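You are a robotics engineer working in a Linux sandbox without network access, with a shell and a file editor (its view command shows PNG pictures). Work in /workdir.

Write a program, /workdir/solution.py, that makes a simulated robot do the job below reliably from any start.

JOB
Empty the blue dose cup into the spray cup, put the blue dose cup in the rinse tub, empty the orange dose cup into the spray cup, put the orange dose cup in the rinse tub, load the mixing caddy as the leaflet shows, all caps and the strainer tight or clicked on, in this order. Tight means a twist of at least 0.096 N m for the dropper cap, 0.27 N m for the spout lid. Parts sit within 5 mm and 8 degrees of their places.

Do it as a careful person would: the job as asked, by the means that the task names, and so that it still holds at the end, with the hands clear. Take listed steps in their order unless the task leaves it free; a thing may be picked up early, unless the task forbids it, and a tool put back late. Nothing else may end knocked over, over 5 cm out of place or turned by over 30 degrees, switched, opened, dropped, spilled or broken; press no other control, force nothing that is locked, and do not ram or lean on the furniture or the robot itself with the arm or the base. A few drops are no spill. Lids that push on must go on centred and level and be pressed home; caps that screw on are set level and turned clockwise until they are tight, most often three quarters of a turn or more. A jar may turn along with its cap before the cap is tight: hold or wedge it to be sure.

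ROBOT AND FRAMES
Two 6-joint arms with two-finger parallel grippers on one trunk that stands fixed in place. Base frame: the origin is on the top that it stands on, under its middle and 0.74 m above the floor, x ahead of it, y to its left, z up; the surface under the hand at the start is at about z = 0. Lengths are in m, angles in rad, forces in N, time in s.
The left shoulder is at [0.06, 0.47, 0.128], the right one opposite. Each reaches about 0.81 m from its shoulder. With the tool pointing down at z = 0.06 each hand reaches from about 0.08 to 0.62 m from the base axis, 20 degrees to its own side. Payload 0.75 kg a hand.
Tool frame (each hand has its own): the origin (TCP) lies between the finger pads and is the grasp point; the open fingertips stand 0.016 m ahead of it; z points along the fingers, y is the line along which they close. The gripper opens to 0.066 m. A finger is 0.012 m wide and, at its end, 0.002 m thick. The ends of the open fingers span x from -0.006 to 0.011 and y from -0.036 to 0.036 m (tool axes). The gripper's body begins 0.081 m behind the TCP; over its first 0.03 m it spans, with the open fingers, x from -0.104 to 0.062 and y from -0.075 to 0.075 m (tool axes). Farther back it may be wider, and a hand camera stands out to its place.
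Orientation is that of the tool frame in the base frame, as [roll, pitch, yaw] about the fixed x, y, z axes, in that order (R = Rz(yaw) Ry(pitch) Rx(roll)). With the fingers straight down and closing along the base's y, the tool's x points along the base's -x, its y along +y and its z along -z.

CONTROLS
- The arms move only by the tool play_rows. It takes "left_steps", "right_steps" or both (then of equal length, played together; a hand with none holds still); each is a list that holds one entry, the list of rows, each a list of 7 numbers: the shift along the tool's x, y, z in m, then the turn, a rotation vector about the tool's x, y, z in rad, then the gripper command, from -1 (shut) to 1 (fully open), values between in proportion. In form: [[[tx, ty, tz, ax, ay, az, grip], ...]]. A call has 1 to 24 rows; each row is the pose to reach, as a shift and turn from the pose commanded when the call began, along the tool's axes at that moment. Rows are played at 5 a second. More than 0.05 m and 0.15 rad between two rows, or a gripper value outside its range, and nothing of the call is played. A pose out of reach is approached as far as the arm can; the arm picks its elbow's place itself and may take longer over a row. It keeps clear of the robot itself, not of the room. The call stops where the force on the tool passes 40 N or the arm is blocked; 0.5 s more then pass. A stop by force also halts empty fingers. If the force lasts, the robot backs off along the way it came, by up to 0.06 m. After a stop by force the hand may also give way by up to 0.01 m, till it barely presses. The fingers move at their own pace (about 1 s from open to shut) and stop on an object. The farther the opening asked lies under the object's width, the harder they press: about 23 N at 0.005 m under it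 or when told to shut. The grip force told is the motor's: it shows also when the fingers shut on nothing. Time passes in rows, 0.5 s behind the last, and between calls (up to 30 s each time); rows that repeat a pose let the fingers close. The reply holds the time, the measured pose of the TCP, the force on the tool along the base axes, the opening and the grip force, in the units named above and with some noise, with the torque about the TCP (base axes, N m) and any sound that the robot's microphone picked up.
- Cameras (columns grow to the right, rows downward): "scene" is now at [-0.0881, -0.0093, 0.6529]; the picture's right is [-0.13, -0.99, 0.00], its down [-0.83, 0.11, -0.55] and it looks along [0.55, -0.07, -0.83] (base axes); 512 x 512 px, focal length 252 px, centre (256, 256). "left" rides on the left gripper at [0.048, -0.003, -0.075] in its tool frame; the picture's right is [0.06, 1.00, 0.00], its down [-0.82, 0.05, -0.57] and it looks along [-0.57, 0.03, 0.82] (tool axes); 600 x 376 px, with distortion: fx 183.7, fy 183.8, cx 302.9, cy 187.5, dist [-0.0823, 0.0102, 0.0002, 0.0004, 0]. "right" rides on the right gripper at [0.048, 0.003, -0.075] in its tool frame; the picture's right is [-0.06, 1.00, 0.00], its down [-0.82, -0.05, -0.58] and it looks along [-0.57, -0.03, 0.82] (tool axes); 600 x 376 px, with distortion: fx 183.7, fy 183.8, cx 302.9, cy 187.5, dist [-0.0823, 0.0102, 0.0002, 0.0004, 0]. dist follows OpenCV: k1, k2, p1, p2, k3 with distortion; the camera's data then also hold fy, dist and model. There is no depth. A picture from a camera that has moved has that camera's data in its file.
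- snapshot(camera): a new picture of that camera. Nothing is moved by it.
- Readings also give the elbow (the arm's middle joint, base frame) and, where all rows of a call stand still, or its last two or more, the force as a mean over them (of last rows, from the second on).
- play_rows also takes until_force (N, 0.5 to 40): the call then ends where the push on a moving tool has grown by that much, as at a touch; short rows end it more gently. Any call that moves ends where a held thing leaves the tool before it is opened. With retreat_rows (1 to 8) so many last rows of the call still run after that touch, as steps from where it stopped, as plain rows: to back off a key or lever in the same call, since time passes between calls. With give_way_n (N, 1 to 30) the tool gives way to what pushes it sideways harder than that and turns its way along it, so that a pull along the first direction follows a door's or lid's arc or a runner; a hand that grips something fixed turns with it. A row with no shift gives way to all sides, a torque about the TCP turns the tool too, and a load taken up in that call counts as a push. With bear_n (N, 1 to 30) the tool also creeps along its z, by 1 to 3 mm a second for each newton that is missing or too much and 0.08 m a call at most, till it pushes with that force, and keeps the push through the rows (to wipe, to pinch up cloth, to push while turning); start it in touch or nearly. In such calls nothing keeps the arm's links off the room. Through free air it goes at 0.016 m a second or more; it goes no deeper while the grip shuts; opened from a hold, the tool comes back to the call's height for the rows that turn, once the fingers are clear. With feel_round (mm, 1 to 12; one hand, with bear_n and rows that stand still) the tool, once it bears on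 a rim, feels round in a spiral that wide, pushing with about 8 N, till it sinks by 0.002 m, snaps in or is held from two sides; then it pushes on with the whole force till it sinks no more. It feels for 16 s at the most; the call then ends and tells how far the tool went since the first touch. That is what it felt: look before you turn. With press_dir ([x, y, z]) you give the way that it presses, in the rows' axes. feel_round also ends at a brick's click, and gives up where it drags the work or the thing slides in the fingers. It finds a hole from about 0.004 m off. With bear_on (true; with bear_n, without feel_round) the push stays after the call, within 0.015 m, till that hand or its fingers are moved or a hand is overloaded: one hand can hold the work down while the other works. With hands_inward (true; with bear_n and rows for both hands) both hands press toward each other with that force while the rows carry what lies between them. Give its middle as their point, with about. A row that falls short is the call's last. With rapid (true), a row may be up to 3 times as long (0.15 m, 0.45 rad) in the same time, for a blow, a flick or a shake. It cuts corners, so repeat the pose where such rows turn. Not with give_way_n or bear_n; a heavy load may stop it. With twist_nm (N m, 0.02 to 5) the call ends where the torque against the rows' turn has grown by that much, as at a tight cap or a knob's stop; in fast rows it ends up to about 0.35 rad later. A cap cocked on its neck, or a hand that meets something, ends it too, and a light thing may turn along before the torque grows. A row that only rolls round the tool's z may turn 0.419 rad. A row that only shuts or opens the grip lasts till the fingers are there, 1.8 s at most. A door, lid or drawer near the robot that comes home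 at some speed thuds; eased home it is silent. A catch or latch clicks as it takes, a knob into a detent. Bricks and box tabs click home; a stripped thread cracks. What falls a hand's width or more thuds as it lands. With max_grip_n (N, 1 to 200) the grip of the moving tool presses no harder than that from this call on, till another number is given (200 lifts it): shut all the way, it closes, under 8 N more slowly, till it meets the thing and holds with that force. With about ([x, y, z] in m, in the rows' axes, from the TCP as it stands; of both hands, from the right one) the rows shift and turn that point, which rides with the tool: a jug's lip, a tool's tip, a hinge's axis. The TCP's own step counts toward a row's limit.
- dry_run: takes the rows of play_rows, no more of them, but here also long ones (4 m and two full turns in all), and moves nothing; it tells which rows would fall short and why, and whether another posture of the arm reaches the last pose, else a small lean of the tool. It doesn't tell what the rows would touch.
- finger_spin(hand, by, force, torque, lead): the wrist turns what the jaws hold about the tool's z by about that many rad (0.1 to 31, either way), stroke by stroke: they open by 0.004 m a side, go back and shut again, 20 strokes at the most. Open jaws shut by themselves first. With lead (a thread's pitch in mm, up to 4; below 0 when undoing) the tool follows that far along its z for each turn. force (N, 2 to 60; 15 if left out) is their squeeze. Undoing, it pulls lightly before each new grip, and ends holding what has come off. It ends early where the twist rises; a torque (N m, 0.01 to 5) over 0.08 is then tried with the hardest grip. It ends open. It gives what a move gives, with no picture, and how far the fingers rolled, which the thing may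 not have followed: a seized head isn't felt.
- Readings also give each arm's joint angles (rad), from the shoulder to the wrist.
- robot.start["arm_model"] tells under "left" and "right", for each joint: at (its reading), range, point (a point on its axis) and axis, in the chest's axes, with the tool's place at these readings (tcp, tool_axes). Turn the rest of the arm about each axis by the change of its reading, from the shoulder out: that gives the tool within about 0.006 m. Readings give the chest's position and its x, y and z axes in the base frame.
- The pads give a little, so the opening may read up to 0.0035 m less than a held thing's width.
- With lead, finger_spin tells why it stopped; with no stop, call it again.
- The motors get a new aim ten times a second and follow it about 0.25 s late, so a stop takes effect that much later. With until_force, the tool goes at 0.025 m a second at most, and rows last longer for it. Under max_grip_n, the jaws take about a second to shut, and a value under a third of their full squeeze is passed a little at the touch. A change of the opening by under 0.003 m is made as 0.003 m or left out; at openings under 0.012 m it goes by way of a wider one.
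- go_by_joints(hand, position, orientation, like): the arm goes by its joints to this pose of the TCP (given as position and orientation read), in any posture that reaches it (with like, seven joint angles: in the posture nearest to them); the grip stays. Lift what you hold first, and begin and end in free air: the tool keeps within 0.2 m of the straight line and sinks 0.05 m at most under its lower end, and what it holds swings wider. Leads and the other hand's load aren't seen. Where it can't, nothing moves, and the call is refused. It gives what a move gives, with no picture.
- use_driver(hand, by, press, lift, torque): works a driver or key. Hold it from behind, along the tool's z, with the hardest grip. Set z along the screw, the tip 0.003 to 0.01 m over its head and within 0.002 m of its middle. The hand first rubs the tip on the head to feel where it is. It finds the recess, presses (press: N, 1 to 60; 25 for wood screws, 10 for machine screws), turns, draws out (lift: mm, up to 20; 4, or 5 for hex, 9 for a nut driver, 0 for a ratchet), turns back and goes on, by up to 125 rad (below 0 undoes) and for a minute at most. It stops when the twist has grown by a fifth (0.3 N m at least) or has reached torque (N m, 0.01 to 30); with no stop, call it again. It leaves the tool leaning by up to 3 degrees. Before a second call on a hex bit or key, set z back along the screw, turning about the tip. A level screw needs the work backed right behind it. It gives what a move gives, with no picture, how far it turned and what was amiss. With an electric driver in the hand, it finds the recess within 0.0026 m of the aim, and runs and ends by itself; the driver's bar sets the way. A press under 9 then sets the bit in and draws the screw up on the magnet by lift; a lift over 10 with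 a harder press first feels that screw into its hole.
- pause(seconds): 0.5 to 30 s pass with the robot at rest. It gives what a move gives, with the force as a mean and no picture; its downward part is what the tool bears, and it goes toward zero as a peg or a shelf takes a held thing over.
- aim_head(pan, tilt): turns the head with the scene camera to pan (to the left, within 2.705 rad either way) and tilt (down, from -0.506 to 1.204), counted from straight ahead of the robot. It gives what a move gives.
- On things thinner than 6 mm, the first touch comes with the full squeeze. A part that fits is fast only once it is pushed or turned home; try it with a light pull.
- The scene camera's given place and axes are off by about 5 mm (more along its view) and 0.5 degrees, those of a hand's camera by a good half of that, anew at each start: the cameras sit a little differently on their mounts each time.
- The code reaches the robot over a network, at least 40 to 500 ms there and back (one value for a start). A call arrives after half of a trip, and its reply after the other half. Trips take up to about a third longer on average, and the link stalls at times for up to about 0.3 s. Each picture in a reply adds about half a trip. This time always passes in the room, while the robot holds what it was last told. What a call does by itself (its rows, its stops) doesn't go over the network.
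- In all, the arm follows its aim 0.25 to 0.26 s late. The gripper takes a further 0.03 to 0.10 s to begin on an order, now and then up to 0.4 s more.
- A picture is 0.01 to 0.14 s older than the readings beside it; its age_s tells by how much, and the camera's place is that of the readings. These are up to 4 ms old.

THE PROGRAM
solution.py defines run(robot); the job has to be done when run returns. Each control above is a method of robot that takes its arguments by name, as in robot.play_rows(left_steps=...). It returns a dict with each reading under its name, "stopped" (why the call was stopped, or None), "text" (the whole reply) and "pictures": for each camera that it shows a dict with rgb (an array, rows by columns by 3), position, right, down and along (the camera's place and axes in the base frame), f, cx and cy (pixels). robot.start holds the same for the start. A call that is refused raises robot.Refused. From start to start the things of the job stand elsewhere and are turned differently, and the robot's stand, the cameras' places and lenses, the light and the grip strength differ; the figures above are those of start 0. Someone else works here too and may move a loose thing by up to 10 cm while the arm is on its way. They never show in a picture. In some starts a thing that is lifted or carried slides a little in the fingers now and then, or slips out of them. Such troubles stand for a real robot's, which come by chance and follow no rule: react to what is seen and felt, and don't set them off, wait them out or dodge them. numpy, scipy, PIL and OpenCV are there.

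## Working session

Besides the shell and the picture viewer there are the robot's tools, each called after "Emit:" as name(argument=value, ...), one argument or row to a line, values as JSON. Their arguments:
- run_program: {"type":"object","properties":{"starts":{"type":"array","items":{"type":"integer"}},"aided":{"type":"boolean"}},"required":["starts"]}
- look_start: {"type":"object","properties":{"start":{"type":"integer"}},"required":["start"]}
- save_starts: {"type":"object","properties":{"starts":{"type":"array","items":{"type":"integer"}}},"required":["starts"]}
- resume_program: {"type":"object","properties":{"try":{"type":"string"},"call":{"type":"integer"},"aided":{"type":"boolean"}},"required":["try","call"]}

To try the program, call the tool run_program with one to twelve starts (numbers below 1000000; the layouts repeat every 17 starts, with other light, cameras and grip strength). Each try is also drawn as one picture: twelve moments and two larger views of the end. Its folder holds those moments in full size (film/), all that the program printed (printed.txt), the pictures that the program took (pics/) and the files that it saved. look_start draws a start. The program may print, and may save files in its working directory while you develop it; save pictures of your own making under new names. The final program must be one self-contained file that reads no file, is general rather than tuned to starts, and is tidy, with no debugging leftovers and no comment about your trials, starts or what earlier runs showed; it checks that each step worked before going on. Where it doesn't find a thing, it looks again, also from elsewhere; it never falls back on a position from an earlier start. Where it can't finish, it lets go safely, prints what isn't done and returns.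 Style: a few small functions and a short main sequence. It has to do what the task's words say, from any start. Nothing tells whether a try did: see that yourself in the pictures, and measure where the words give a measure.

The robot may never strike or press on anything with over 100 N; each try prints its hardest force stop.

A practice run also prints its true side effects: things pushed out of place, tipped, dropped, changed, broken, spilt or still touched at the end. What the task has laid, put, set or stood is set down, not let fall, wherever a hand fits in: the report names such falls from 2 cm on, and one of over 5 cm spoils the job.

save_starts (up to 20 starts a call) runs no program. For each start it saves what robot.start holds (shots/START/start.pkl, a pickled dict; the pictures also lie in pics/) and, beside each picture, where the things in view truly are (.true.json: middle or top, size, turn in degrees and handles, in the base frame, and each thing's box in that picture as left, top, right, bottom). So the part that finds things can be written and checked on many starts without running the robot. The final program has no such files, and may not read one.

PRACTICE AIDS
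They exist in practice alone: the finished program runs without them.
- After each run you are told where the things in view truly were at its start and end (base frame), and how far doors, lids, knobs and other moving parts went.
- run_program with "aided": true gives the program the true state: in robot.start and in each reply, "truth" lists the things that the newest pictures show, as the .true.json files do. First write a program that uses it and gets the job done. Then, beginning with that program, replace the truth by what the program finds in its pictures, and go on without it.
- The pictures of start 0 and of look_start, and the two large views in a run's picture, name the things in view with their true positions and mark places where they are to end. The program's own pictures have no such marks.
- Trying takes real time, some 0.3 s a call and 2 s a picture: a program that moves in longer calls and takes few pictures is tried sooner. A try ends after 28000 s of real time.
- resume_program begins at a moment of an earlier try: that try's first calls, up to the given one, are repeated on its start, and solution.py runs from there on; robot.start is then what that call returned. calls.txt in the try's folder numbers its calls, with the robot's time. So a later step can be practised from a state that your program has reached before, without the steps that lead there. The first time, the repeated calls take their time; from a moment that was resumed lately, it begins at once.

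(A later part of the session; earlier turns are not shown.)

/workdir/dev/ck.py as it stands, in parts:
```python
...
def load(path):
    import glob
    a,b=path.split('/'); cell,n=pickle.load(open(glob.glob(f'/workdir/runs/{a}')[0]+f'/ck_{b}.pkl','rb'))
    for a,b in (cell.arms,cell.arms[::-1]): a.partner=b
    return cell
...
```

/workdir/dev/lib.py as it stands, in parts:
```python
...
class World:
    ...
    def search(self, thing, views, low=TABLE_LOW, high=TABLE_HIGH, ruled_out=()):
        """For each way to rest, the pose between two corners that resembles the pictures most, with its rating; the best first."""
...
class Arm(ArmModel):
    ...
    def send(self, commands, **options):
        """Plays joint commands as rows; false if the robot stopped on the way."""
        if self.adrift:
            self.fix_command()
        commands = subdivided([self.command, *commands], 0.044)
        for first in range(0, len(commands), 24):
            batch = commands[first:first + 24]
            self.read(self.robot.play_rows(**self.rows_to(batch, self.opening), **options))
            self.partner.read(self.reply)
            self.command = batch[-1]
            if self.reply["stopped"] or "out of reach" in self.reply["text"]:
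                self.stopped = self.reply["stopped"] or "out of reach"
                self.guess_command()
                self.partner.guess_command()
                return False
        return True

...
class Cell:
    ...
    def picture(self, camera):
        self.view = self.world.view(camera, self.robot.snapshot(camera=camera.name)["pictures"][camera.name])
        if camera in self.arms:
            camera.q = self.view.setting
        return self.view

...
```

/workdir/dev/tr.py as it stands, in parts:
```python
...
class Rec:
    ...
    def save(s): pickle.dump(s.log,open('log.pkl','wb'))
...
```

Emit:
run_program(
  starts=[147,148,149,150,151,152,153,154,155,156,157,158],
)

```text
start 147: the program ran to its end; ended at 2425 s after 1025 calls; force stops 0; side effects: none; picture: runs/055_start147/film.png
truly, at the start (base frame, m): blue dose cup middle [0.443, 0.248, 0.03], turned 162.0 degrees; spray cup middle [0.535, 0.338, 0.041], turned -111.0 degrees; rinse tub inside top [0.28, 0.426, 0.004], turned -78.0 degrees; orange dose cup middle [0.152, 0.289, 0.022], turned 1.0 degrees; mixing caddy middle [0.34, -0.008, 0.016], turned -90.0 degrees; reducer dropper middle [0.451, -0.307, 0.082], turned 175.0 degrees; gloss dropper middle [0.329, -0.282, 0.067], turned -90.0 degrees; paint dropper middle [0.268, -0.343, 0.049], turned -97.0 degrees; dropper cap middle [0.463, -0.212, 0.015], turned 29.0 degrees; dropper cap middle [0.241, -0.199, 0.018], turned 90.0 degrees; dropper cap middle [0.392, -0.177, 0.018], turned -91.0 degrees; spout lid middle [0.274, 0.23, 0.025], turned 145.0 degrees; paint strainer middle [0.164, 0.218, 0.007], turned 154.0 degrees; dust cap middle [0.188, 0.067, 0.014], turned -157.0 degrees; polishing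 cloth middle [0.338, -0.524, 0.017], its own corners [[0.346, -0.533, 0.001], [0.391, -0.439, 0.001], [0.364, -0.452, 0.034], [0.264, -0.656, 0.001]], 26% lying open; cup board middle [0.324, 0.257, 0.004], turned -90.0 degrees
truly, at the end (base frame, m): blue dose cup middle [0.314, 0.434, 0.026], turned -90.0 degrees; spray cup middle [0.302, -0.011, 0.049], turned -152.0 degrees; rinse tub inside top [0.28, 0.426, 0.004], turned -78.0 degrees; orange dose cup middle [0.245, 0.418, 0.026], turned 82.0 degrees; mixing caddy middle [0.34, -0.011, 0.016], turned -91.0 degrees; reducer dropper middle [0.379, 0.068, 0.082], turned -146.0 degrees; gloss dropper middle [0.377, -0.017, 0.067], turned -67.0 degrees; paint dropper middle [0.377, -0.092, 0.057], turned -85.0 degrees; dropper cap middle [0.379, 0.068, 0.15], turned -119.0 degrees; dropper cap middle [0.377, -0.017, 0.12], turned -120.0 degrees; dropper cap middle [0.377, -0.092, 0.099], turned 98.0 degrees; spout lid middle [0.302, -0.011, 0.097], turned 139.0 degrees; dust cap middle [0.302, -0.011, 0.115], turned 158.0 degrees; polishing cloth middle [0.338, -0.524, 0.017], its own corners [[0.346, -0.533, 0.001], [0.391, -0.439, 0.001], [0.364, -0.452, 0.034], [0.264, -0.656, 0.001]], 26% lying open; rinse tub middle [0.28, 0.426, 0.011], turned -78.0 degrees; cup board middle [0.324, 0.257, 0.004], turned -90.0 degrees

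start 148: the program ran to its end; ended at 2631 s after 1103 calls; force stops 0; side effects: none; picture: runs/055_start148/film.png
truly, at the start (base frame, m): blue dose cup middle [0.561, 0.27, 0.022], turned 44.0 degrees; spray cup middle [0.26, 0.204, 0.049], turned 8.0 degrees; rinse tub inside top [0.297, 0.338, 0.004], turned -109.0 degrees; orange dose cup middle [0.316, 0.089, 0.03], turned -114.0 degrees; mixing caddy middle [0.349, -0.106, 0.016], turned -88.0 degrees; reducer dropper middle [0.56, -0.352, 0.026], turned 77.0 degrees; gloss dropper middle [0.333, -0.378, 0.067], turned -90.0 degrees; paint dropper middle [0.368, -0.468, 0.049], turned -111.0 degrees; dropper cap middle [0.465, -0.439, 0.01], turned -179.0 degrees; dropper cap middle [0.245, -0.295, 0.018], turned 90.0 degrees; dropper cap middle [0.472, 0.02, 0.01], turned -132.0 degrees; spout lid middle [0.451, 0.179, 0.025], turned 41.0 degrees; paint strainer middle [0.229, 0.039, 0.007], turned 140.0 degrees; dust cap middle [0.474, -0.066, 0.014], turned -34.0 degrees; cup board middle [0.336, 0.15, 0.004], turned -90.0 degrees; rinse tub middle [0.297, 0.338, 0.011], turned -109.0 degrees
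truly, at the end (base frame, m): blue dose cup middle [0.333, 0.327, 0.026], turned -108.0 degrees; spray cup middle [0.311, -0.106, 0.049], turned 48.0 degrees; rinse tub inside top [0.297, 0.338, 0.004], turned -109.0 degrees; orange dose cup middle [0.266, 0.351, 0.026], turned -22.0 degrees; mixing caddy middle [0.349, -0.106, 0.016], turned -88.0 degrees; reducer dropper middle [0.385, -0.026, 0.082], turned 130.0 degrees; gloss dropper middle [0.387, -0.11, 0.067], turned -58.0 degrees; paint dropper middle [0.391, -0.183, 0.057], turned -54.0 degrees; dropper cap middle [0.385, -0.026, 0.15], turned 85.0 degrees; dropper cap middle [0.387, -0.11, 0.12], turned -80.0 degrees; dropper cap middle [0.391, -0.183, 0.099], turned 46.0 degrees; spout lid middle [0.311, -0.106, 0.097], turned 31.0 degrees; dust cap middle [0.311, -0.106, 0.114], turned -4.0 degrees; rinse tub middle [0.297, 0.338, 0.011], turned -109.0 degrees; bottle board middle [0.336, -0.34, 0.004], turned -90.0 degrees; polishing cloth middle [0.338, -0.624, 0.017], its own corners [[0.347, -0.633, 0.001], [0.392, -0.538, 0.001], [0.364, -0.552, 0.034], [0.264, -0.756, 0.001]], 26% lying open

start 149: the program ran to its end; ended at 2162 s after 992 calls; force stops 0; side effects: none; picture: runs/055_start149/film.png
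truly, at the start (base frame, m): blue dose cup middle [0.325, 0.273, 0.03], turned 38.0 degrees; spray cup middle [0.164, 0.168, 0.041], turned 179.0 degrees; rinse tub inside top [0.283, 0.386, 0.004], turned -83.0 degrees; orange dose cup middle [0.464, 0.099, 0.022], turned 124.0 degrees; mixing caddy middle [0.333, -0.054, 0.016], turned -88.0 degrees; reducer dropper middle [0.455, -0.495, 0.026], turned -179.0 degrees; gloss dropper middle [0.333, -0.328, 0.067], turned -90.0 degrees; paint dropper middle [0.206, -0.43, 0.049], turned 150.0 degrees; dropper cap middle [0.503, -0.32, 0.01], turned 65.0 degrees; dropper cap middle [0.245, -0.245, 0.018], turned 90.0 degrees; dropper cap middle [0.169, -0.137, 0.01], turned -106.0 degrees; spout lid middle [0.407, 0.203, 0.025], turned -5.0 degrees; paint strainer middle [0.516, 0.3, 0.007], turned 89.0 degrees; dust cap middle [0.203, -0.035, 0.014], turned -92.0 degrees; polishing cloth middle [0.338, -0.574, 0.017], its own corners [[0.346, -0.583, 0.001], [0.391, -0.489, 0.001], [0.364, -0.502, 0.034], [0.264, -0.706, 0.001]], 26% lying open; cup board middle [0.316, 0.192, 0.004], turned -91.0 degrees
truly, at the end (base frame, m): blue dose cup middle [0.317, 0.392, 0.026], turned 35.0 degrees; spray cup middle [0.294, -0.057, 0.049], turned -147.0 degrees; rinse tub inside top [0.283, 0.386, 0.004], turned -83.0 degrees; orange dose cup middle [0.249, 0.381, 0.026], turned -39.0 degrees; mixing caddy middle [0.333, -0.055, 0.016], turned -88.0 degrees; reducer dropper middle [0.366, 0.028, 0.082], turned -52.0 degrees; gloss dropper middle [0.371, -0.059, 0.067], turned -62.0 degrees; paint dropper middle [0.373, -0.132, 0.057], turned 157.0 degrees; dropper cap middle [0.366, 0.028, 0.15], turned -118.0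 degrees; dropper cap middle [0.371, -0.059, 0.12], turned -90.0 degrees; dropper cap middle [0.373, -0.132, 0.099], turned 42.0 degrees; spout lid middle [0.294, -0.057, 0.097], turned -24.0 degrees; dust cap middle [0.294, -0.057, 0.114], turned -69.0 degrees; rinse tub middle [0.283, 0.386, 0.011], turned -83.0 degrees; polishing cloth middle [0.338, -0.574, 0.017], its own corners [[0.346, -0.583, 0.001], [0.391, -0.489, 0.001], [0.364, -0.502, 0.034], [0.264, -0.706, 0.001]], 26% lying open; bottle board middle [0.336, -0.29, 0.004], turned -90.0 degrees

start 150: the program ran to its end; ended at 2217 s after 981 calls; force stops 0; side effects: none; picture: runs/055_start150/film.png
truly, at the start (base frame, m): blue dose cup middle [0.067, 0.088, 0.022], turned -71.0 degrees; spray cup middle [0.283, 0.134, 0.049], turned 77.0 degrees; rinse tub inside top [0.301, 0.335, 0.004], turned -79.0 degrees; orange dose cup middle [0.405, 0.12, 0.03], turned -112.0 degrees; mixing caddy middle [0.336, -0.1, 0.016], turned -90.0 degrees; reducer dropper middle [0.466, -0.168, 0.074], turned -2.0 degrees; gloss dropper middle [0.333, -0.378, 0.067], turned -90.0 degrees; paint dropper middle [0.371, -0.465, 0.049], turned 8.0 degrees; dropper cap middle [0.378, -0.264, 0.018], turned 116.0 degrees; dropper cap middle [0.245, -0.295, 0.018], turned 90.0 degrees; dropper cap middle [0.525, -0.337, 0.01], turned -4.0 degrees; spout lid middle [0.561, 0.208, 0.017], turned 1.0 degrees; paint strainer middle [0.338, 0.118, 0.015], turned 146.0 degrees; dust cap middle [0.402, 0.184, 0.022], turned 149.0 degrees; cup board middle [0.336, 0.15, 0.004], turned -90.0 degrees; polishing cloth middle [0.338, -0.624, 0.017], its own corners [[0.346, -0.633, 0.001], [0.391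, -0.539, 0.001], [0.364, -0.552, 0.034], [0.264, -0.756, 0.001]], 26% lying open
truly, at the end (base frame, m): blue dose cup middle [0.338, 0.344, 0.026], turned -72.0 degrees; spray cup middle [0.299, -0.101, 0.049], turned 109.0 degrees; rinse tub inside top [0.301, 0.335, 0.004], turned -79.0 degrees; orange dose cup middle [0.268, 0.329, 0.026], turned 140.0 degrees; mixing caddy middle [0.336, -0.1, 0.016], turned -90.0 degrees; reducer dropper middle [0.373, -0.019, 0.082], turned 24.0 degrees; gloss dropper middle [0.374, -0.105, 0.067], turned -53.0 degrees; paint dropper middle [0.373, -0.179, 0.057], turned 68.0 degrees; dropper cap middle [0.373, -0.019, 0.15], turned -59.0 degrees; dropper cap middle [0.374, -0.105, 0.12], turned -74.0 degrees; dropper cap middle [0.373, -0.179, 0.099], turned -114.0 degrees; spout lid middle [0.299, -0.101, 0.097], turned -43.0 degrees; dust cap middle [0.299, -0.101, 0.114], turned -143.0 degrees; rinse tub middle [0.301, 0.335, 0.011], turned -79.0 degrees; polishing cloth middle [0.338, -0.624, 0.017], its own corners [[0.346, -0.633, 0.001], [0.391, -0.539, 0.001], [0.364, -0.552, 0.034], [0.264, -0.756, 0.001]], 26% lying open; bottle board middle [0.336, -0.34, 0.004], turned -90.0 degrees

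start 151: the program ran to its end; ended at 2806 s after 1047 calls; force stops 0; side effects: none; picture: runs/055_start151/film.png
truly, at the start (base frame, m): blue dose cup middle [0.561, 0.317, 0.022], turned -101.0 degrees; spray cup middle [0.426, 0.199, 0.049], turned -121.0 degrees; rinse tub inside top [0.286, 0.446, 0.004], turned -104.0 degrees; orange dose cup middle [0.263, 0.282, 0.03], turned 106.0 degrees; mixing caddy middle [0.336, 0.0, 0.016], turned -90.0 degrees; reducer dropper middle [0.511, -0.364, 0.074], turned 49.0 degrees; gloss dropper middle [0.333, -0.278, 0.067], turned -90.0 degrees; paint dropper middle [0.357, -0.397, 0.049], turned 13.0 degrees; dropper cap middle [0.068, -0.228, 0.01], turned 38.0 degrees; dropper cap middle [0.245, -0.195, 0.018], turned 90.0 degrees; dropper cap middle [0.202, -0.088, 0.01], turned -158.0 degrees; spout lid middle [0.19, 0.03, 0.017], turned -171.0 degrees; paint strainer middle [0.326, 0.199, 0.015], turned 73.0 degrees; dust cap middle [0.39, 0.339, 0.022], turned 21.0 degrees; polishing cloth middle [0.338, -0.524, 0.017], its own corners [[0.346, -0.533, 0.001], [0.391, -0.439, 0.001], [0.364, -0.452, 0.034], [0.264, -0.656, 0.001]], 26% lying open; cup board middle [0.318, 0.258, 0.004], turned -84.0 degrees
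truly, at the end (base frame, m): blue dose cup middle [0.32, 0.438, 0.026], turned 143.0 degrees; spray cup middle [0.298, 0.0, 0.049], turned -129.0 degrees; rinse tub inside top [0.286, 0.446, 0.004], turned -104.0 degrees; orange dose cup middle [0.252, 0.454, 0.026], turned 150.0 degrees; mixing caddy middle [0.336, -0.001, 0.016], turned -90.0 degrees; reducer dropper middle [0.374, 0.078, 0.082], turned 95.0 degrees; gloss dropper middle [0.372, -0.007, 0.067], turned -59.0 degrees; paint dropper middle [0.373, -0.08, 0.057], turned 57.0 degrees; dropper cap middle [0.374, 0.078, 0.15], turned -18.0 degrees; dropper cap middle [0.372, -0.007, 0.12], turned -67.0 degrees; dropper cap middle [0.373, -0.08, 0.099], turned 1.0 degrees; spout lid middle [0.298, 0.0, 0.097], turned 178.0 degrees; dust cap middle [0.298, 0.0, 0.114], turned -34.0 degrees; rinse tub middle [0.286, 0.446, 0.011], turned -104.0 degrees; polishing cloth middle [0.338, -0.524, 0.017], its own corners [[0.346, -0.533, 0.001], [0.391, -0.439, 0.001], [0.364, -0.452, 0.034], [0.264, -0.656, 0.001]], 26% lying open; cup board middle [0.318, 0.258, 0.004], turned -85.0 degrees

start 152: the program ran to its end; ended at 2651 s after 1132 calls; force stops 0; side effects: none; picture: runs/055_start152/film.png
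truly, at the start (base frame, m): blue dose cup middle [0.632, 0.171, 0.022], turned -171.0 degrees; spray cup middle [0.484, 0.129, 0.045], turned -36.0 degrees; rinse tub inside top [0.282, 0.328, 0.004], turned -91.0 degrees; orange dose cup middle [0.117, 0.117, 0.022], turned 15.0 degrees; mixing caddy middle [0.326, -0.108, 0.016], turned -89.0 degrees; reducer dropper middle [0.508, -0.395, 0.074], turned -121.0 degrees; gloss dropper middle [0.333, -0.378, 0.067], turned -90.0 degrees; paint dropper middle [0.267, -0.474, 0.049], turned -34.0 degrees; dropper cap middle [0.378, -0.287, 0.018], turned -142.0 degrees; dropper cap middle [0.245, -0.295, 0.018], turned 90.0 degrees; dropper cap middle [0.443, 0.017, 0.01], turned -125.0 degrees; spout lid middle [0.28, 0.132, 0.025], turned -100.0 degrees; paint strainer middle [0.315, 0.256, 0.007], turned 30.0 degrees; dust cap middle [0.372, 0.167, 0.022], turned 62.0 degrees; cup board middle [0.336, 0.15, 0.004], turned -90.0 degrees; polishing cloth middle [0.338, -0.624, 0.017], its own corners [[0.346, -0.633, 0.001], [0.391, -0.539, 0.001], [0.364, -0.552, 0.034], [0.264, -0.756, 0.001]], 26% lying open
truly, at the end (base frame, m): blue dose cup middle [0.315, 0.332, 0.026], turned 22.0 degrees; spray cup middle [0.287, -0.107, 0.049], turned -85.0 degrees; rinse tub inside top [0.282, 0.33, 0.004], turned -91.0 degrees; orange dose cup middle [0.248, 0.33, 0.026], turned 50.0 degrees; mixing caddy middle [0.326, -0.108, 0.016], turned -89.0 degrees; reducer dropper middle [0.364, -0.027, 0.082], turned -68.0 degrees; gloss dropper middle [0.364, -0.112, 0.067], turned -54.0 degrees; paint dropper middle [0.366, -0.186, 0.057], turned 50.0 degrees; dropper cap middle [0.364, -0.027, 0.15], turned 90.0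 degrees; dropper cap middle [0.364, -0.112, 0.12], turned -75.0 degrees; dropper cap middle [0.366, -0.186, 0.099], turned 72.0 degrees; spout lid middle [0.287, -0.107, 0.097], turned -99.0 degrees; dust cap middle [0.287, -0.107, 0.114], turned 147.0 degrees; rinse tub middle [0.282, 0.33, 0.011], turned -91.0 degrees; polishing cloth middle [0.338, -0.624, 0.017], its own corners [[0.346, -0.633, 0.001], [0.391, -0.539, 0.001], [0.364, -0.552, 0.034], [0.264, -0.756, 0.001]], 26% lying open; bottle board middle [0.336, -0.34, 0.004], turned -90.0 degrees

start 153: the program ran to its end; ended at 941 s after 351 calls; force stops 0; side effects: spilled 7 ml or g; something was spilt; picture: runs/055_start153/film.png
truly, at the start (base frame, m): blue dose cup middle [0.354, 0.075, 0.03], turned -21.0 degrees; spray cup middle [0.48, 0.043, 0.045], turned 119.0 degrees; rinse tub inside top [0.322, 0.349, 0.004], turned -71.0 degrees; orange dose cup middle [0.566, 0.284, 0.022], turned -128.0 degrees; mixing caddy middle [0.336, -0.1, 0.016], turned -90.0 degrees; reducer dropper middle [0.458, -0.338, 0.082], turned 135.0 degrees; gloss dropper middle [0.333, -0.378, 0.067], turned -90.0 degrees; paint dropper middle [0.266, -0.489, 0.049], turned -98.0 degrees; dropper cap middle [0.509, -0.433, 0.01], turned 20.0 degrees; dropper cap middle [0.245, -0.295, 0.018], turned 90.0 degrees; dropper cap middle [0.475, -0.137, 0.01], turned -108.0 degrees; spout lid middle [0.194, 0.203, 0.022], turned -176.0 degrees; paint strainer middle [0.234, -0.04, 0.007], turned -22.0 degrees; dust cap middle [0.565, 0.18, 0.014], turned -24.0 degrees; cup board middle [0.336, 0.15, 0.004], turned -90.0 degrees; rinse tub middle [0.322, 0.349, 0.011], turned -71.0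 degrees
truly, at the end (base frame, m): blue dose cup middle [0.513, 0.096, 0.016], turned -150.0 degrees; spray cup middle [0.481, 0.045, 0.045], turned 121.0 degrees; rinse tub inside top [0.322, 0.349, 0.004], turned -71.0 degrees; orange dose cup middle [0.566, 0.284, 0.022], turned -128.0 degrees; mixing caddy middle [0.336, -0.1, 0.016], turned -90.0 degrees; reducer dropper middle [0.458, -0.338, 0.082], turned 135.0 degrees; gloss dropper middle [0.333, -0.378, 0.067], turned -90.0 degrees; paint dropper middle [0.266, -0.489, 0.049], turned -98.0 degrees; dropper cap middle [0.509, -0.433, 0.01], turned 20.0 degrees; dropper cap middle [0.245, -0.295, 0.018], turned 90.0 degrees; dropper cap middle [0.475, -0.137, 0.01], turned -108.0 degrees; spout lid middle [0.194, 0.203, 0.022], turned -176.0 degrees; paint strainer middle [0.234, -0.04, 0.007], turned -22.0 degrees; dust cap middle [0.565, 0.18, 0.014], turned -24.0 degrees; rinse tub middle [0.322, 0.349, 0.011], turned -71.0 degrees; polishing cloth middle [0.338, -0.624, 0.017], its own corners [[0.346, -0.633, 0.001], [0.391, -0.539, 0.001], [0.364, -0.552, 0.034], [0.264, -0.756, 0.001]], 26% lying open
Giving up, as neither hand can get at the blue dose cup. Not done: empty the blue dose cup; put the blue dose cup in the rinse tub; empty the orange dose cup; put the orange dose cup in the rinse tub; put the reducer in the caddy; put the gloss in the caddy; put the paint in the caddy; screw the orange cap on the reducer; keep the reducer in the caddy; screw the blue cap on the gloss; keep the gloss in the caddy; screw the black cap on the paint; keep the paint in the caddy; put the spray cup in the caddy; screw the spout lid on the spray cup; keep the spray cup in the caddy; click the strainer in;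 click the dust cap on; keep the reducer in the caddy; keep the gloss in the caddy; keep the paint in the caddy; keep the spray cup in the caddy; keep the blue dose cup in the rinse tub; keep the orange dose cup in the rinse tub

start 154: the program ran to its end; ended at 2428 s after 987 calls; force stops 0; side effects: none; picture: runs/055_start154/film.png
truly, at the start (base frame, m): blue dose cup middle [0.462, 0.207, 0.022], turned 156.0 degrees; spray cup middle [0.31, 0.237, 0.049], turned 90.0 degrees; rinse tub inside top [0.25, 0.396, 0.004], turned -78.0 degrees; orange dose cup middle [0.395, 0.167, 0.03], turned -44.0 degrees; mixing caddy middle [0.288, -0.061, 0.016], turned -92.0 degrees; reducer dropper middle [0.42, -0.137, 0.074], turned 80.0 degrees; gloss dropper middle [0.283, -0.328, 0.067], turned -90.0 degrees; paint dropper middle [0.189, -0.425, 0.017], turned -169.0 degrees; dropper cap middle [0.417, -0.352, 0.015], turned -46.0 degrees; dropper cap middle [0.195, -0.245, 0.018], turned 90.0 degrees; dropper cap middle [0.408, -0.271, 0.018], turned -152.0 degrees; spout lid middle [0.102, -0.059, 0.017], turned -117.0 degrees; paint strainer middle [0.374, 0.309, 0.007], turned -61.0 degrees; dust cap middle [0.011, 0.19, 0.014], turned -40.0 degrees; polishing cloth middle [0.288, -0.574, 0.017], its own corners [[0.296, -0.583, 0.001], [0.341, -0.489, 0.001], [0.314, -0.502, 0.034], [0.214, -0.706, 0.001]], 26% lying open; cup board middle [0.286, 0.2, 0.004], turned -90.0 degrees
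truly, at the end (base frame, m): blue dose cup middle [0.284, 0.403, 0.026], turned 52.0 degrees; spray cup middle [0.25, -0.062, 0.049], turned 81.0 degrees; rinse tub inside top [0.25, 0.397, 0.004], turned -78.0 degrees; orange dose cup middle [0.216, 0.391, 0.026], turned 74.0 degrees; mixing caddy middle [0.289, -0.062, 0.016], turned -92.0 degrees; reducer dropper middle [0.328, 0.016, 0.082], turned 104.0 degrees; gloss dropper middle [0.327, -0.07, 0.067], turned -65.0 degrees; paint dropper middle [0.325, -0.143, 0.057], turned -90.0 degrees; dropper cap middle [0.328, 0.016, 0.15], turned -162.0 degrees; dropper cap middle [0.327, -0.07, 0.12], turned -98.0 degrees; dropper cap middle [0.325, -0.143, 0.099], turned 51.0 degrees; spout lid middle [0.25, -0.062, 0.097], turned -65.0 degrees; dust cap middle [0.25, -0.062, 0.114], turned -46.0 degrees; polishing cloth middle [0.288, -0.574, 0.017], its own corners [[0.296, -0.583, 0.001], [0.341, -0.489, 0.001], [0.314, -0.502, 0.034], [0.214, -0.706, 0.001]], 26% lying open; rinse tub middle [0.25, 0.397, 0.011], turned -78.0 degrees; bottle board middle [0.286, -0.29, 0.004], turned -90.0 degrees

start 155: the program ran to its end; ended at 2669 s after 1052 calls; force stops 0; side effects: none; picture: runs/055_start155/film.png
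truly, at the start (base frame, m): blue dose cup middle [0.054, 0.195, 0.022], turned -156.0 degrees; spray cup middle [0.468, 0.14, 0.041], turned 172.0 degrees; rinse tub inside top [0.276, 0.488, 0.004], turned -99.0 degrees; orange dose cup middle [0.222, 0.389, 0.03], turned -73.0 degrees; mixing caddy middle [0.329, 0.049, 0.016], turned -89.0 degrees; reducer dropper middle [0.53, -0.218, 0.074], turned 100.0 degrees; gloss dropper middle [0.346, -0.229, 0.067], turned -95.0 degrees; paint dropper middle [0.149, -0.335, 0.049], turned 109.0 degrees; dropper cap middle [0.562, -0.292, 0.01], turned 20.0 degrees; dropper cap middle [0.266, -0.138, 0.018], turned 85.0 degrees; dropper cap middle [0.454, -0.036, 0.01], turned 149.0 degrees; spout lid middle [0.145, -0.001, 0.017], turned 0.0 degrees; paint strainer middle [0.489, 0.303, 0.007], turned 63.0 degrees; dust cap middle [0.362, 0.37, 0.022], turned -151.0 degrees; polishing cloth middle [0.338, -0.474, 0.017], its own corners [[0.346, -0.483, 0.001], [0.391, -0.389, 0.001], [0.364, -0.402, 0.034], [0.264, -0.606, 0.001]], 26% lying open; cup board middle [0.336, 0.3, 0.004], turned -90.0 degrees
truly, at the end (base frame, m): blue dose cup middle [0.31, 0.483, 0.026], turned -112.0 degrees; spray cup middle [0.29, 0.047, 0.049], turned 158.0 degrees; rinse tub inside top [0.276, 0.488, 0.004], turned -99.0 degrees; orange dose cup middle [0.242, 0.494, 0.026], turned -49.0 degrees; mixing caddy middle [0.329, 0.047, 0.016], turned -89.0 degrees; reducer dropper middle [0.367, 0.127, 0.082], turned -178.0 degrees; gloss dropper middle [0.366, 0.042, 0.067], turned -66.0 degrees; paint dropper middle [0.368, -0.032, 0.057], turned 102.0 degrees; dropper cap middle [0.367, 0.127, 0.15], turned -161.0 degrees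; dropper cap middle [0.366, 0.042, 0.12], turned 30.0 degrees; dropper cap middle [0.368, -0.032, 0.099], turned -14.0 degrees; spout lid middle [0.29, 0.047, 0.097], turned 28.0 degrees; dust cap middle [0.29, 0.047, 0.114], turned 167.0 degrees; polishing cloth middle [0.338, -0.474, 0.017], its own corners [[0.346, -0.483, 0.001], [0.391, -0.389, 0.001], [0.364, -0.402, 0.034], [0.264, -0.606, 0.001]], 26% lying open; rinse tub middle [0.276, 0.488, 0.011], turned -99.0 degrees; cup board middle [0.336, 0.3, 0.004], turned -90.0 degrees

start 156: the program ran to its end; ended at 2124 s after 913 calls; force stops 0; side effects: none; picture: runs/055_start156/film.png
truly, at the start (base frame, m): blue dose cup middle [0.155, -0.057, 0.022], turned -28.0 degrees; spray cup middle [0.407, 0.3, 0.047], turned -110.0 degrees; rinse tub inside top [0.235, 0.391, 0.004], turned -108.0 degrees; orange dose cup middle [0.375, 0.162, 0.03], turned -159.0 degrees; mixing caddy middle [0.293, -0.058, 0.016], turned -89.0 degrees; reducer dropper middle [0.436, -0.394, 0.074], turned 93.0 degrees; gloss dropper middle [0.287, -0.329, 0.067], turned -88.0 degrees; paint dropper middle [0.258, -0.417, 0.049], turned 97.0 degrees; dropper cap middle [0.367, -0.232, 0.018], turned -48.0 degrees; dropper cap middle [0.197, -0.248, 0.018], turned 92.0 degrees; dropper cap middle [0.412, -0.097, 0.01], turned -30.0 degrees; spout lid middle [0.035, 0.177, 0.017], turned -90.0 degrees; paint strainer middle [0.32, 0.25, 0.015], turned 109.0 degrees; dust cap middle [0.108, 0.166, 0.014], turned -96.0 degrees; polishing cloth middle [0.288, -0.574, 0.017], its own corners [[0.296, -0.583, 0.001], [0.341, -0.489, 0.001], [0.314, -0.502, 0.034], [0.214, -0.706, 0.001]], 26%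 lying open; cup board middle [0.297, 0.203, 0.004], turned -94.0 degrees
truly, at the end (base frame, m): blue dose cup middle [0.269, 0.38, 0.026], turned -54.0 degrees; spray cup middle [0.254, -0.056, 0.049], turned 121.0 degrees; rinse tub inside top [0.235, 0.391, 0.004], turned -108.0 degrees; orange dose cup middle [0.203, 0.401, 0.026], turned 173.0 degrees; mixing caddy middle [0.293, -0.056, 0.016], turned -89.0 degrees; reducer dropper middle [0.33, 0.024, 0.082], turned 137.0 degrees; gloss dropper middle [0.33, -0.06, 0.067], turned -66.0 degrees; paint dropper middle [0.332, -0.136, 0.057], turned 130.0 degrees; dropper cap middle [0.33, 0.024, 0.15], turned 154.0 degrees; dropper cap middle [0.33, -0.06, 0.12], turned -88.0 degrees; dropper cap middle [0.332, -0.136, 0.099], turned -175.0 degrees; spout lid middle [0.254, -0.056, 0.097], turned -49.0 degrees; dust cap middle [0.254, -0.056, 0.114], turned -57.0 degrees; polishing cloth middle [0.288, -0.574, 0.017], its own corners [[0.296, -0.583, 0.001], [0.341, -0.489, 0.001], [0.314, -0.502, 0.034], [0.214, -0.706, 0.001]], 26% lying open; rinse tub middle [0.235, 0.391, 0.011], turned -108.0 degrees; bottle board middle [0.289, -0.29, 0.004], turned -88.0 degrees

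start 157: the program ran to its end; ended at 2272 s after 1025 calls; force stops 0; side effects: none; picture: runs/055_start157/film.png
truly, at the start (base frame, m): blue dose cup middle [0.256, 0.176, 0.03], turned 156.0 degrees; spray cup middle [0.458, -0.158, 0.041], turned -89.0 degrees; rinse tub inside top [0.291, 0.335, 0.004], turned -77.0 degrees; orange dose cup middle [0.41, 0.139, 0.03], turned 28.0 degrees; mixing caddy middle [0.316, -0.1, 0.016], turned -97.0 degrees; reducer dropper middle [0.457, -0.383, 0.082], turned -105.0 degrees; gloss dropper middle [0.333, -0.378, 0.067], turned -90.0 degrees; paint dropper middle [0.291, -0.454, 0.049], turned 178.0 degrees; dropper cap middle [0.424, -0.477, 0.01], turned -52.0 degrees; dropper cap middle [0.245, -0.295, 0.018], turned 90.0 degrees; dropper cap middle [0.482, -0.302, 0.013], turned -95.0 degrees; spout lid middle [0.098, 0.136, 0.017], turned 114.0 degrees; paint strainer middle [0.416, 0.07, 0.016], turned -22.0 degrees; dust cap middle [0.493, 0.211, 0.014], turned -99.0 degrees; rinse tub middle [0.291, 0.335, 0.011], turned -77.0 degrees; bottle board middle [0.336, -0.34, 0.004], turned -90.0 degrees
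truly, at the end (base frame, m): blue dose cup middle [0.326, 0.342, 0.026], turned 104.0 degrees; spray cup middle [0.278, -0.093, 0.049], turned -129.0 degrees; rinse tub inside top [0.291, 0.335, 0.004], turned -77.0 degrees; orange dose cup middle [0.257, 0.328, 0.026], turned -87.0 degrees; mixing caddy middle [0.316, -0.1, 0.016], turned -97.0 degrees; reducer dropper middle [0.364, -0.024, 0.082], turned -64.0 degrees; gloss dropper middle [0.352, -0.109, 0.067], turned -55.0 degrees; paint dropper middle [0.343, -0.182, 0.057], turned -148.0 degrees; dropper cap middle [0.364, -0.024, 0.15], turned 87.0 degrees; dropper cap middle [0.352, -0.109, 0.12], turned -74.0 degrees; dropper cap middle [0.343, -0.182, 0.099], turned 92.0 degrees; spout lid middle [0.278, -0.093, 0.097], turned 85.0 degrees; dust cap middle [0.278, -0.093, 0.114], turned -171.0 degrees; rinse tub middle [0.291, 0.335, 0.011], turned -77.0 degrees; polishing cloth middle [0.338, -0.624, 0.017], its own corners [[0.347, -0.633, 0.001], [0.392, -0.538, 0.001], [0.364, -0.552, 0.034], [0.264, -0.756, 0.001]], 26% lying open; bottle board middle [0.336, -0.34, 0.004], turned -90.0 degrees

start 158: the program ran to its end; ended at 2251 s after 1058 calls; force stops 0; side effects: none; picture: runs/055_start158/film.png
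truly, at the start (base frame, m): blue dose cup middle [0.536, 0.324, 0.022], turned 68.0 degrees; spray cup middle [0.196, 0.014, 0.041], turned -21.0 degrees; rinse tub inside top [0.303, 0.438, 0.004], turned -85.0 degrees; orange dose cup middle [0.436, 0.225, 0.03], turned 19.0 degrees; mixing caddy middle [0.336, 0.0, 0.016], turned -90.0 degrees; reducer dropper middle [0.094, -0.103, 0.074], turned -43.0 degrees; gloss dropper middle [0.333, -0.278, 0.067], turned -90.0 degrees; paint dropper middle [0.104, -0.321, 0.049], turned -3.0 degrees; dropper cap middle [0.452, -0.124, 0.01], turned 53.0 degrees; dropper cap middle [0.245, -0.195, 0.018], turned 90.0 degrees; dropper cap middle [0.312, -0.206, 0.018], turned -49.0 degrees; spout lid middle [0.446, 0.303, 0.025], turned -166.0 degrees; paint strainer middle [0.182, 0.37, 0.007], turned 176.0 degrees; dust cap middle [0.337, 0.37, 0.014], turned 0.0 degrees; polishing cloth middle [0.338, -0.524, 0.017], its own corners [[0.346, -0.533, 0.001], [0.391, -0.439, 0.001], [0.364, -0.452, 0.034], [0.264, -0.656, 0.001]], 26% lying open; cup board middle [0.336, 0.25, 0.004], turned -90.0 degrees
truly, at the end (base frame, m): blue dose cup middle [0.339, 0.441, 0.026], turned -43.0 degrees; spray cup middle [0.299, -0.001, 0.049], turned -4.0 degrees; rinse tub inside top [0.303, 0.438, 0.004], turned -85.0 degrees; orange dose cup middle [0.271, 0.434, 0.026], turned 42.0 degrees; mixing caddy middle [0.337, 0.0, 0.016], turned -90.0 degrees; reducer dropper middle [0.376, 0.081, 0.082], turned 11.0 degrees; gloss dropper middle [0.376, -0.005, 0.067], turned -64.0 degrees; paint dropper middle [0.376, -0.079, 0.057], turned -23.0 degrees; dropper cap middle [0.376, 0.081, 0.15], turned 174.0 degrees; dropper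 cap middle [0.376, -0.005, 0.12], turned -66.0 degrees; dropper cap middle [0.376, -0.079, 0.099], turned 129.0 degrees; spout lid middle [0.299, -0.001, 0.097], turned 165.0 degrees; dust cap middle [0.299, -0.001, 0.114], turned -14.0 degrees; polishing cloth middle [0.338, -0.524, 0.017], its own corners [[0.346, -0.533, 0.001], [0.391, -0.439, 0.001], [0.364, -0.452, 0.034], [0.264, -0.656, 0.001]], 26% lying open; rinse tub middle [0.303, 0.438, 0.011], turned -85.0 degrees; cup board middle [0.336, 0.25, 0.004], turned -90.0 degrees
```

View /workdir/runs/055_start153/film.png

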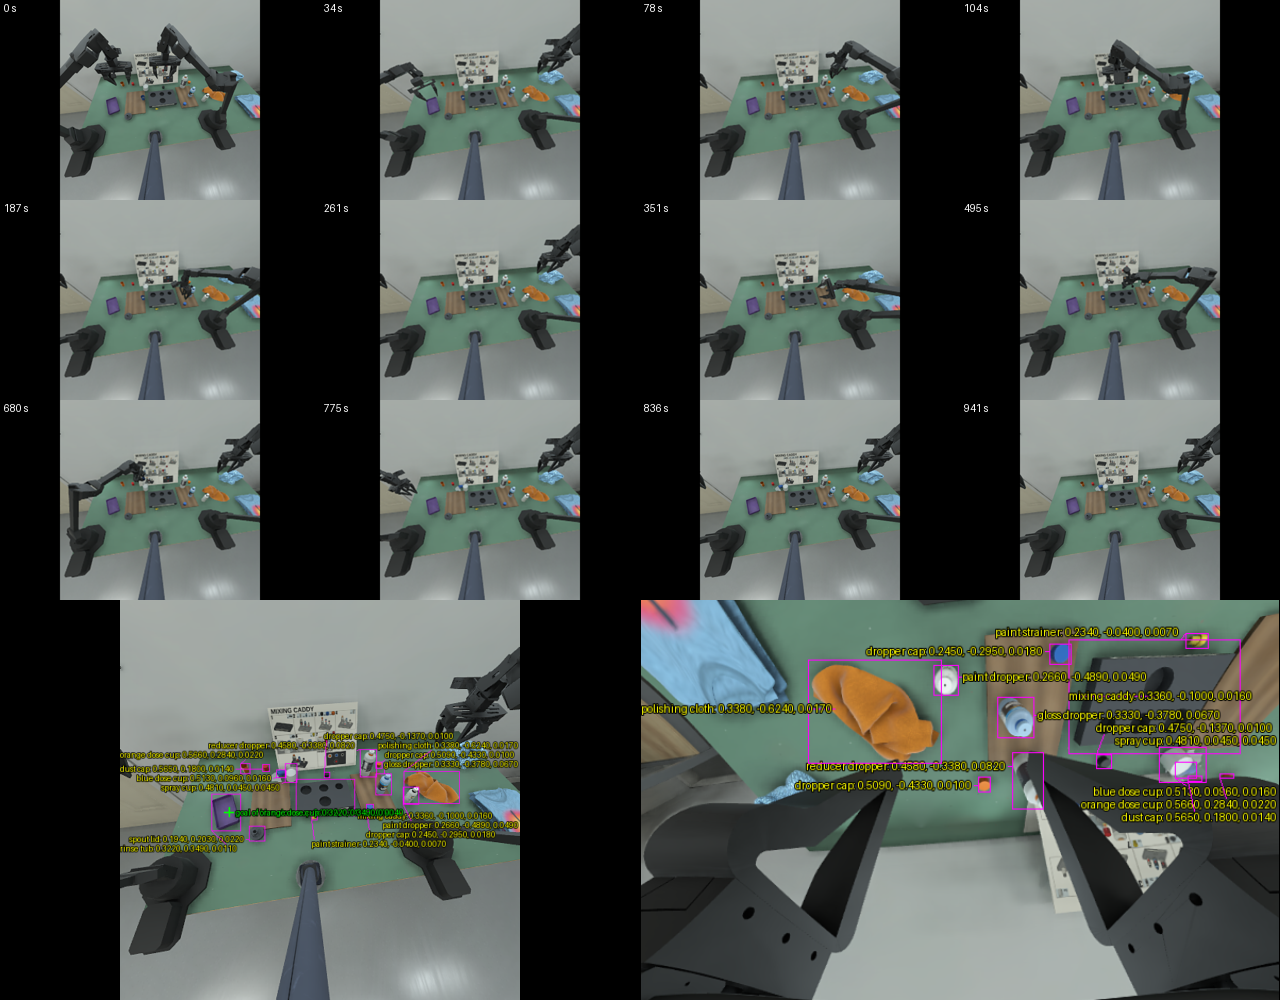

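```bash
cd /workdir; awk '{printf "%s %s %s | ",$1,$2,$4}' runs/055_start153/calls.txt | sed 's/play_rows/P/g; s/snapshot/S/g' | cut -c1-5000; echo; ls runs/055_start153/pics/*.png | xargs -n1 basename | sort -n | tr '\n' ' '; for s in 147 148 149 150 151 152 154 155 156 157 158; do wc -c runs/055_start$s/printed.txt; done
```

```text
1 0.8 go_by_joints | 2 4.7 P | 3 5.5 go_by_joints | 4 9.6 P | 5 9.8 S | 6 15.0 P | 7 15.1 S | 8 20.5 P | 9 20.6 S | 10 26.8 P | 11 29.9 P | 12 30.0 S | 13 34.3 P | 14 34.4 S | 15 40.4 P | 16 42.3 P | 17 42.5 S | 18 47.5 P | 19 47.7 S | 20 52.1 P | 21 52.2 S | 22 58.1 P | 23 59.8 P | 24 59.9 S | 25 63.2 P | 26 66.3 P | 27 66.5 S | 28 71.9 P | 29 72.1 S | 30 78.0 P | 31 80.7 P | 32 80.8 S | 33 85.5 P | 34 85.6 S | 35 91.5 P | 36 93.5 P | 37 93.6 S | 38 98.8 P | 39 98.9 S | 40 103.8 P | 41 104.0 S | 42 106.9 P | 43 107.1 S | 44 112.7 P | 45 115.8 P | 46 143.8 P | 47 144.0 S | 48 148.8 P | 49 148.9 S | 50 152.7 P | 51 152.8 S | 52 157.9 P | 53 158.1 S | 54 160.2 P | 55 160.3 S | 56 163.4 P | 57 163.5 S | 58 168.3 P | 59 168.4 S | 60 171.1 P | 61 171.3 S | 62 176.0 P | 63 176.1 S | 64 181.0 P | 65 181.2 S | 66 187.3 P | 67 188.4 P | 68 188.5 S | 69 190.7 P | 70 190.8 S | 71 194.6 P | 72 194.7 S | 73 197.8 P | 74 198.0 S | 75 203.7 P | 76 203.8 S | 77 207.3 P | 78 207.4 S | 79 212.2 P | 80 212.3 S | 81 218.4 P | 82 219.6 P | 83 219.8 S | 84 224.6 P | 85 224.7 S | 86 229.9 P | 87 230.0 S | 88 233.3 P | 89 233.4 S | 90 238.4 P | 91 238.5 S | 92 243.4 P | 93 243.5 S | 94 250.2 P | 95 250.4 S | 96 255.2 P | 97 255.3 S | 98 261.2 P | 99 261.4 S | 100 264.7 P | 101 264.8 S | 102 270.9 P | 103 271.8 P | 104 271.9 S | 105 278.1 P | 106 281.1 P | 107 281.3 S | 108 287.0 P | 109 288.1 P | 110 288.2 S | 111 294.5 P | 112 294.7 S | 113 298.8 P | 114 298.9 S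 | 115 305.1 P | 116 306.1 P | 117 306.3 S | 118 311.5 P | 119 311.6 S | 120 317.5 P | 121 320.6 P | 122 320.8 S | 123 326.4 P | 124 326.5 S | 125 332.3 P | 126 335.6 P | 127 335.7 S | 128 340.1 P | 129 340.2 S | 130 344.5 P | 131 344.7 S | 132 350.9 P | 133 354.2 P | 134 354.3 S | 135 360.3 P | 136 362.9 P | 137 363.1 S | 138 368.0 P | 139 368.2 S | 140 371.5 P | 141 380.2 P | 142 380.4 S | 143 385.3 P | 144 385.4 S | 145 392.2 P | 146 392.4 S | 147 397.7 P | 148 397.9 S | 149 405.6 P | 150 405.8 S | 151 411.3 P | 152 411.4 S | 153 417.3 P | 154 417.4 S | 155 421.4 P | 156 421.6 S | 157 425.9 P | 158 426.0 S | 159 431.4 P | 160 435.6 P | 161 435.7 S | 162 440.4 P | 163 440.6 S | 164 443.8 P | 165 443.9 S | 166 448.8 P | 167 448.9 S | 168 454.1 P | 169 454.3 S | 170 459.2 P | 171 459.4 S | 172 462.4 P | 173 462.6 S | 174 467.4 P | 175 467.5 S | 176 472.4 P | 177 472.6 S | 178 477.1 P | 179 477.2 S | 180 481.8 P | 181 482.0 S | 182 486.3 P | 183 491.2 P | 184 491.4 S | 185 494.5 P | 186 494.7 S | 187 497.5 P | 188 497.7 S | 189 503.0 P | 190 508.7 P | 191 508.9 S | 192 511.6 P | 193 511.8 S | 194 514.6 P | 195 516.1 P | 196 517.6 P | 197 519.0 P | 198 520.5 P | 199 523.0 P | 200 524.8 P | 201 525.0 S | 202 529.8 P | 203 529.9 S | 204 534.8 P | 205 535.0 S | 206 546.7 P | 207 550.8 P | 208 550.9 S | 209 556.2 P | 210 556.3 S | 211 563.4 P | 212 567.5 P | 213 567.6 S | 214 573.8 P | 215 577.5 P | 216 577.7 S | 217 583.7 P | 218 585.1 P | 219 585.2 S | 220 588.0 P | 221 588.2 S | 222 593.0 P | 223 593.1 S | 224 596.5 P | 225 596.7 S | 226 601.5 P | 227 601.7 S | 228 608.8 P | 229 610.6 P | 230 616.3 P | 231 616.4 S | 232 622.9 P | 233 625.0 P | 234 625.1 S | 235 632.1 P | 236 642.3 P | 237 646.1 P | 238 646.3 S | 239 650.4 P | 240 650.6 S | 241 657.4 P | 242 660.8 P | 243 666.1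 P | 244 666.2 S | 245 672.7 P | 246 674.7 P | 247 674.9 S | 248 680.2 P | 249 687.8 P | 250 689.2 P | 251 690.7 P | 252 692.2 P | 253 693.6 P | 254 695.1 P | 255 697.0 P | 256 698.6 P | 257 700.3 P | 258 701.9 P | 259 703.8 P | 260 705.2 P | 261 706.9 P | 262 709.7 P | 263 709.9 S | 264 715.4 P | 265 719.8 P | 266 719.9 S | 267 725.2 P | 268 725.4 S | 269 732.7 P | 270 734.6 P | 271 734.7 S | 272 738.6 P | 273 738.8 S | 274 743.6 P | 275 743.8 S | 276 749.7 P | 277 752.2 P | 278 752.3 S | 279 755.6 P | 280 755.8 S | 281 760.8 P | 282 761.0 S | 283 766.0 P | 284 766.2 S | 285 772.2 P | 286 774.8 P | 287 775.0 S | 288 780.1 P | 289 780.2 S | 290 786.3 P | 291 786.4 S | 292 788.7 P | 293 788.9 S | 294 793.5 P | 295 793.7 S | 296 799.5 P | 297 802.0 P | 298 802.1 S | 299 805.3 P | 300 805.4 S | 301 807.9 P | 302 808.1 S | 303 812.7 P | 304 812.8 S | 305 816.8 P | 306 824.9 P | 307 825.0 S | 308 830.0 P | 309 830.2 S | 310 835.7 P | 311 835.9 S | 312 838.1 P | 313 838.3 S | 314 843.0 P | 315 843.2 S | 316 849.1 P | 317 851.6 P | 318 851.7 S | 319 855.0 P | 320 855.1 S | 321 858.1 P | 322 858.3 S | 323 862.9 P | 324 863.0 S | 325 867.1 P | 326 874.3 P | 327 874.4 S | 328 879.2 P | 329 879.3 S | 330 884.6 P | 331 889.2 P | 332 889.4 S | 333 894.5 P | 334 894.6 S | 335 901.7 P | 336 902.5 P | 337 902.7 S | 338 906.5 P | 339 906.6 S | 340 911.4 P | 341 911.5 S | 342 915.9 P | 343 916.0 S | 344 922.2 P | 345 924.8 P | 346 925.0 S | 347 929.2 P | 348 929.4 S | 349 935.4 P | 350 935.5 S | 351 940.8 P | 

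000_left.png 000_right.png 000_scene.png 006_scene.png 009_left.png 012_left.png 016_left.png 019_left.png 023_left.png 026_left.png 028_left.png 032_left.png 036_right.png 039_right.png 043_right.png 046_right.png 050_right.png 053_right.png 055_right.png 058_right.png 064_right.png 066_right.png 069_right.png 071_right.png 073_right.png 076_right.png 078_right.png 080_right.png 083_right.png 085_right.png 089_right.png 091_right.png 093_right.png 096_right.png 098_scene.png 100_right.png 102_right.png 106_right.png 108_right.png 110_right.png 113_right.png 115_right.png 118_right.png 120_right.png 122_right.png 125_scene.png 127_left.png 130_left.png 134_left.png 137_left.png 140_left.png 142_left.png 145_left.png 148_left.png 151_right.png 153_right.png 157_right.png 159_right.png 161_right.png 165_right.png 168_right.png 170_right.png 174_right.png 176_right.png 179_right.png 181_right.png 183_right.png 185_right.png 188_right.png 190_right.png 192_right.png 195_left.png 198_left.png 200_left.png 202_left.png 204_left.png 206_left.png 208_left.png 211_left.png 213_left.png 215_left.png 217_left.png 220_right.png 223_right.png 225_right.png 228_left.png 230_left.png 239_left.png 241_left.png 243_left.png 247_right.png 249_right.png 252_scene.png 255_right.png 258_right.png 260_right.png 262_right.png 264_right.png 267_right.png 271_right.png 274_right.png 279_right.png 281_right.png 285_right.png 288_right.png 305_left.png 309_left.png 311_left.png 314_scene.png 316_left.png 318_left.png 321_left.png 323_left.png 325_left.png 327_left.png 331_left.png 333_left.png 335_scene.png 337_left.png 339_left.png 342_left.png 344_left.png 346_left.png 348_left.png 351_left.png 354_left.png 356_scene.png 358_left.png 360_left.png 363_left.png 365_left.png 367_left.png 369_left.png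 372_left.png 374_left.png 378_left.png 380_left.png 383_scene.png 385_left.png 387_left.png 389_left.png 392_left.png 394_left.png 396_left.png 0 runs/055_start147/printed.txt
0 runs/055_start148/printed.txt
0 runs/055_start149/printed.txt
0 runs/055_start150/printed.txt
0 runs/055_start151/printed.txt
0 runs/055_start152/printed.txt
0 runs/055_start154/printed.txt
0 runs/055_start155/printed.txt
0 runs/055_start156/printed.txt
0 runs/055_start157/printed.txt
0 runs/055_start158/printed.txt
```

```bash
cd /workdir; cat > dev/sheet.py <<'E'
import glob,re,json,sys
from PIL import Image, ImageDraw
run,a,b=sys.argv[1],int(sys.argv[2]),int(sys.argv[3])
cols=int(sys.argv[4]) if len(sys.argv)>4 else 3
n=lambda f:int(re.search(r'pics/(\d+)_',f).group(1))
sel=sorted([f for f in glob.glob(f'/workdir/runs/{run}/pics/*.png') if a<=n(f)<=b],key=n)
w=1500//cols; h=w*376//600
W=Image.new('RGB',(w*cols,h*((len(sel)+cols-1)//cols)))
for i,f in enumerate(sel):
    im=Image.open(f).convert('RGB').resize((w,h)); d=ImageDraw.Draw(im)
    j=json.load(open(f[:-4]+'.json'))
    d.text((4,4),f.split('/')[-1]+' '+str([round(x,3) for x in j['position']]),fill=(255,0,0))
    W.paste(im,(w*(i%cols),h*(i//cols)))
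W.save('/workdir/view/sheet.png'); print(len(sel))
E
python3 dev/sheet.py 055_start153 220 316 4; cat dev/rp.py | head -60
```

```text
28
# offline replay of a logged run from a checkpoint
from dv import *
import glob,os,copy
class End(BaseException): pass
class Refused(Exception): pass
class Replay:
    Refused=Refused
    def __init__(s,run,n):
        s.d=f'/workdir/runs/{run}'; s.log=pickle.load(open(s.d+'/log.pkl','rb')); s.n=n; s.start=s.log[0][2]
        s.files=sorted((f for f in glob.glob(s.d+'/pics/*.png') if not os.path.basename(f).startswith('000_')),key=lambda f:int(os.path.basename(f).split('_')[0]))
        s.snaps=[i for i,l in enumerate(s.log) if l[0]=='snapshot']
    def __getattr__(s,name):
        if name.startswith('__'): raise AttributeError(name)
        def f(**k):
            if s.n+1>=len(s.log): raise End('log over')
            if s.log[s.n+1][0]!=name=='go_by_joints': raise Refused()
            if s.log[s.n+1][0]!=name: raise End(f'diverged at {s.n+1}: {name} vs {s.log[s.n+1][0]}')
            s.n+=1; r=dict(s.log[s.n][2])
            if name=='snapshot': r['pictures']={k['camera']:s.picture(s.n)}
            return r
        return f
    def picture(s,n):
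        f=s.files[s.snaps.index(n)]; p=json.load(open(f[:-3]+'json')); p['rgb']=cv2.imread(f)[...,::-1].copy(); return p
def resume(run,step):
    cell,n=pickle.load(open(f'/workdir/runs/{run}/ck_{step}.pkl','rb')); R=Replay(run,n); cell.robot=R
    for a in cell.arms: a.robot=R
    for a,b in (cell.arms,cell.arms[::-1]): a.partner=b
    return cell,R
def frozen(cell,*more):
    R=cell.robot; cell.robot=None; st=cell.steps; cell.steps=None; v=cell.view; cell.view=None
    for a in cell.arms: a.robot=None
    s=pickle.dumps((cell,*more)); cell.robot=R; cell.steps=st; cell.view=v
    for a in cell.arms: a.robot=R
    return s
```

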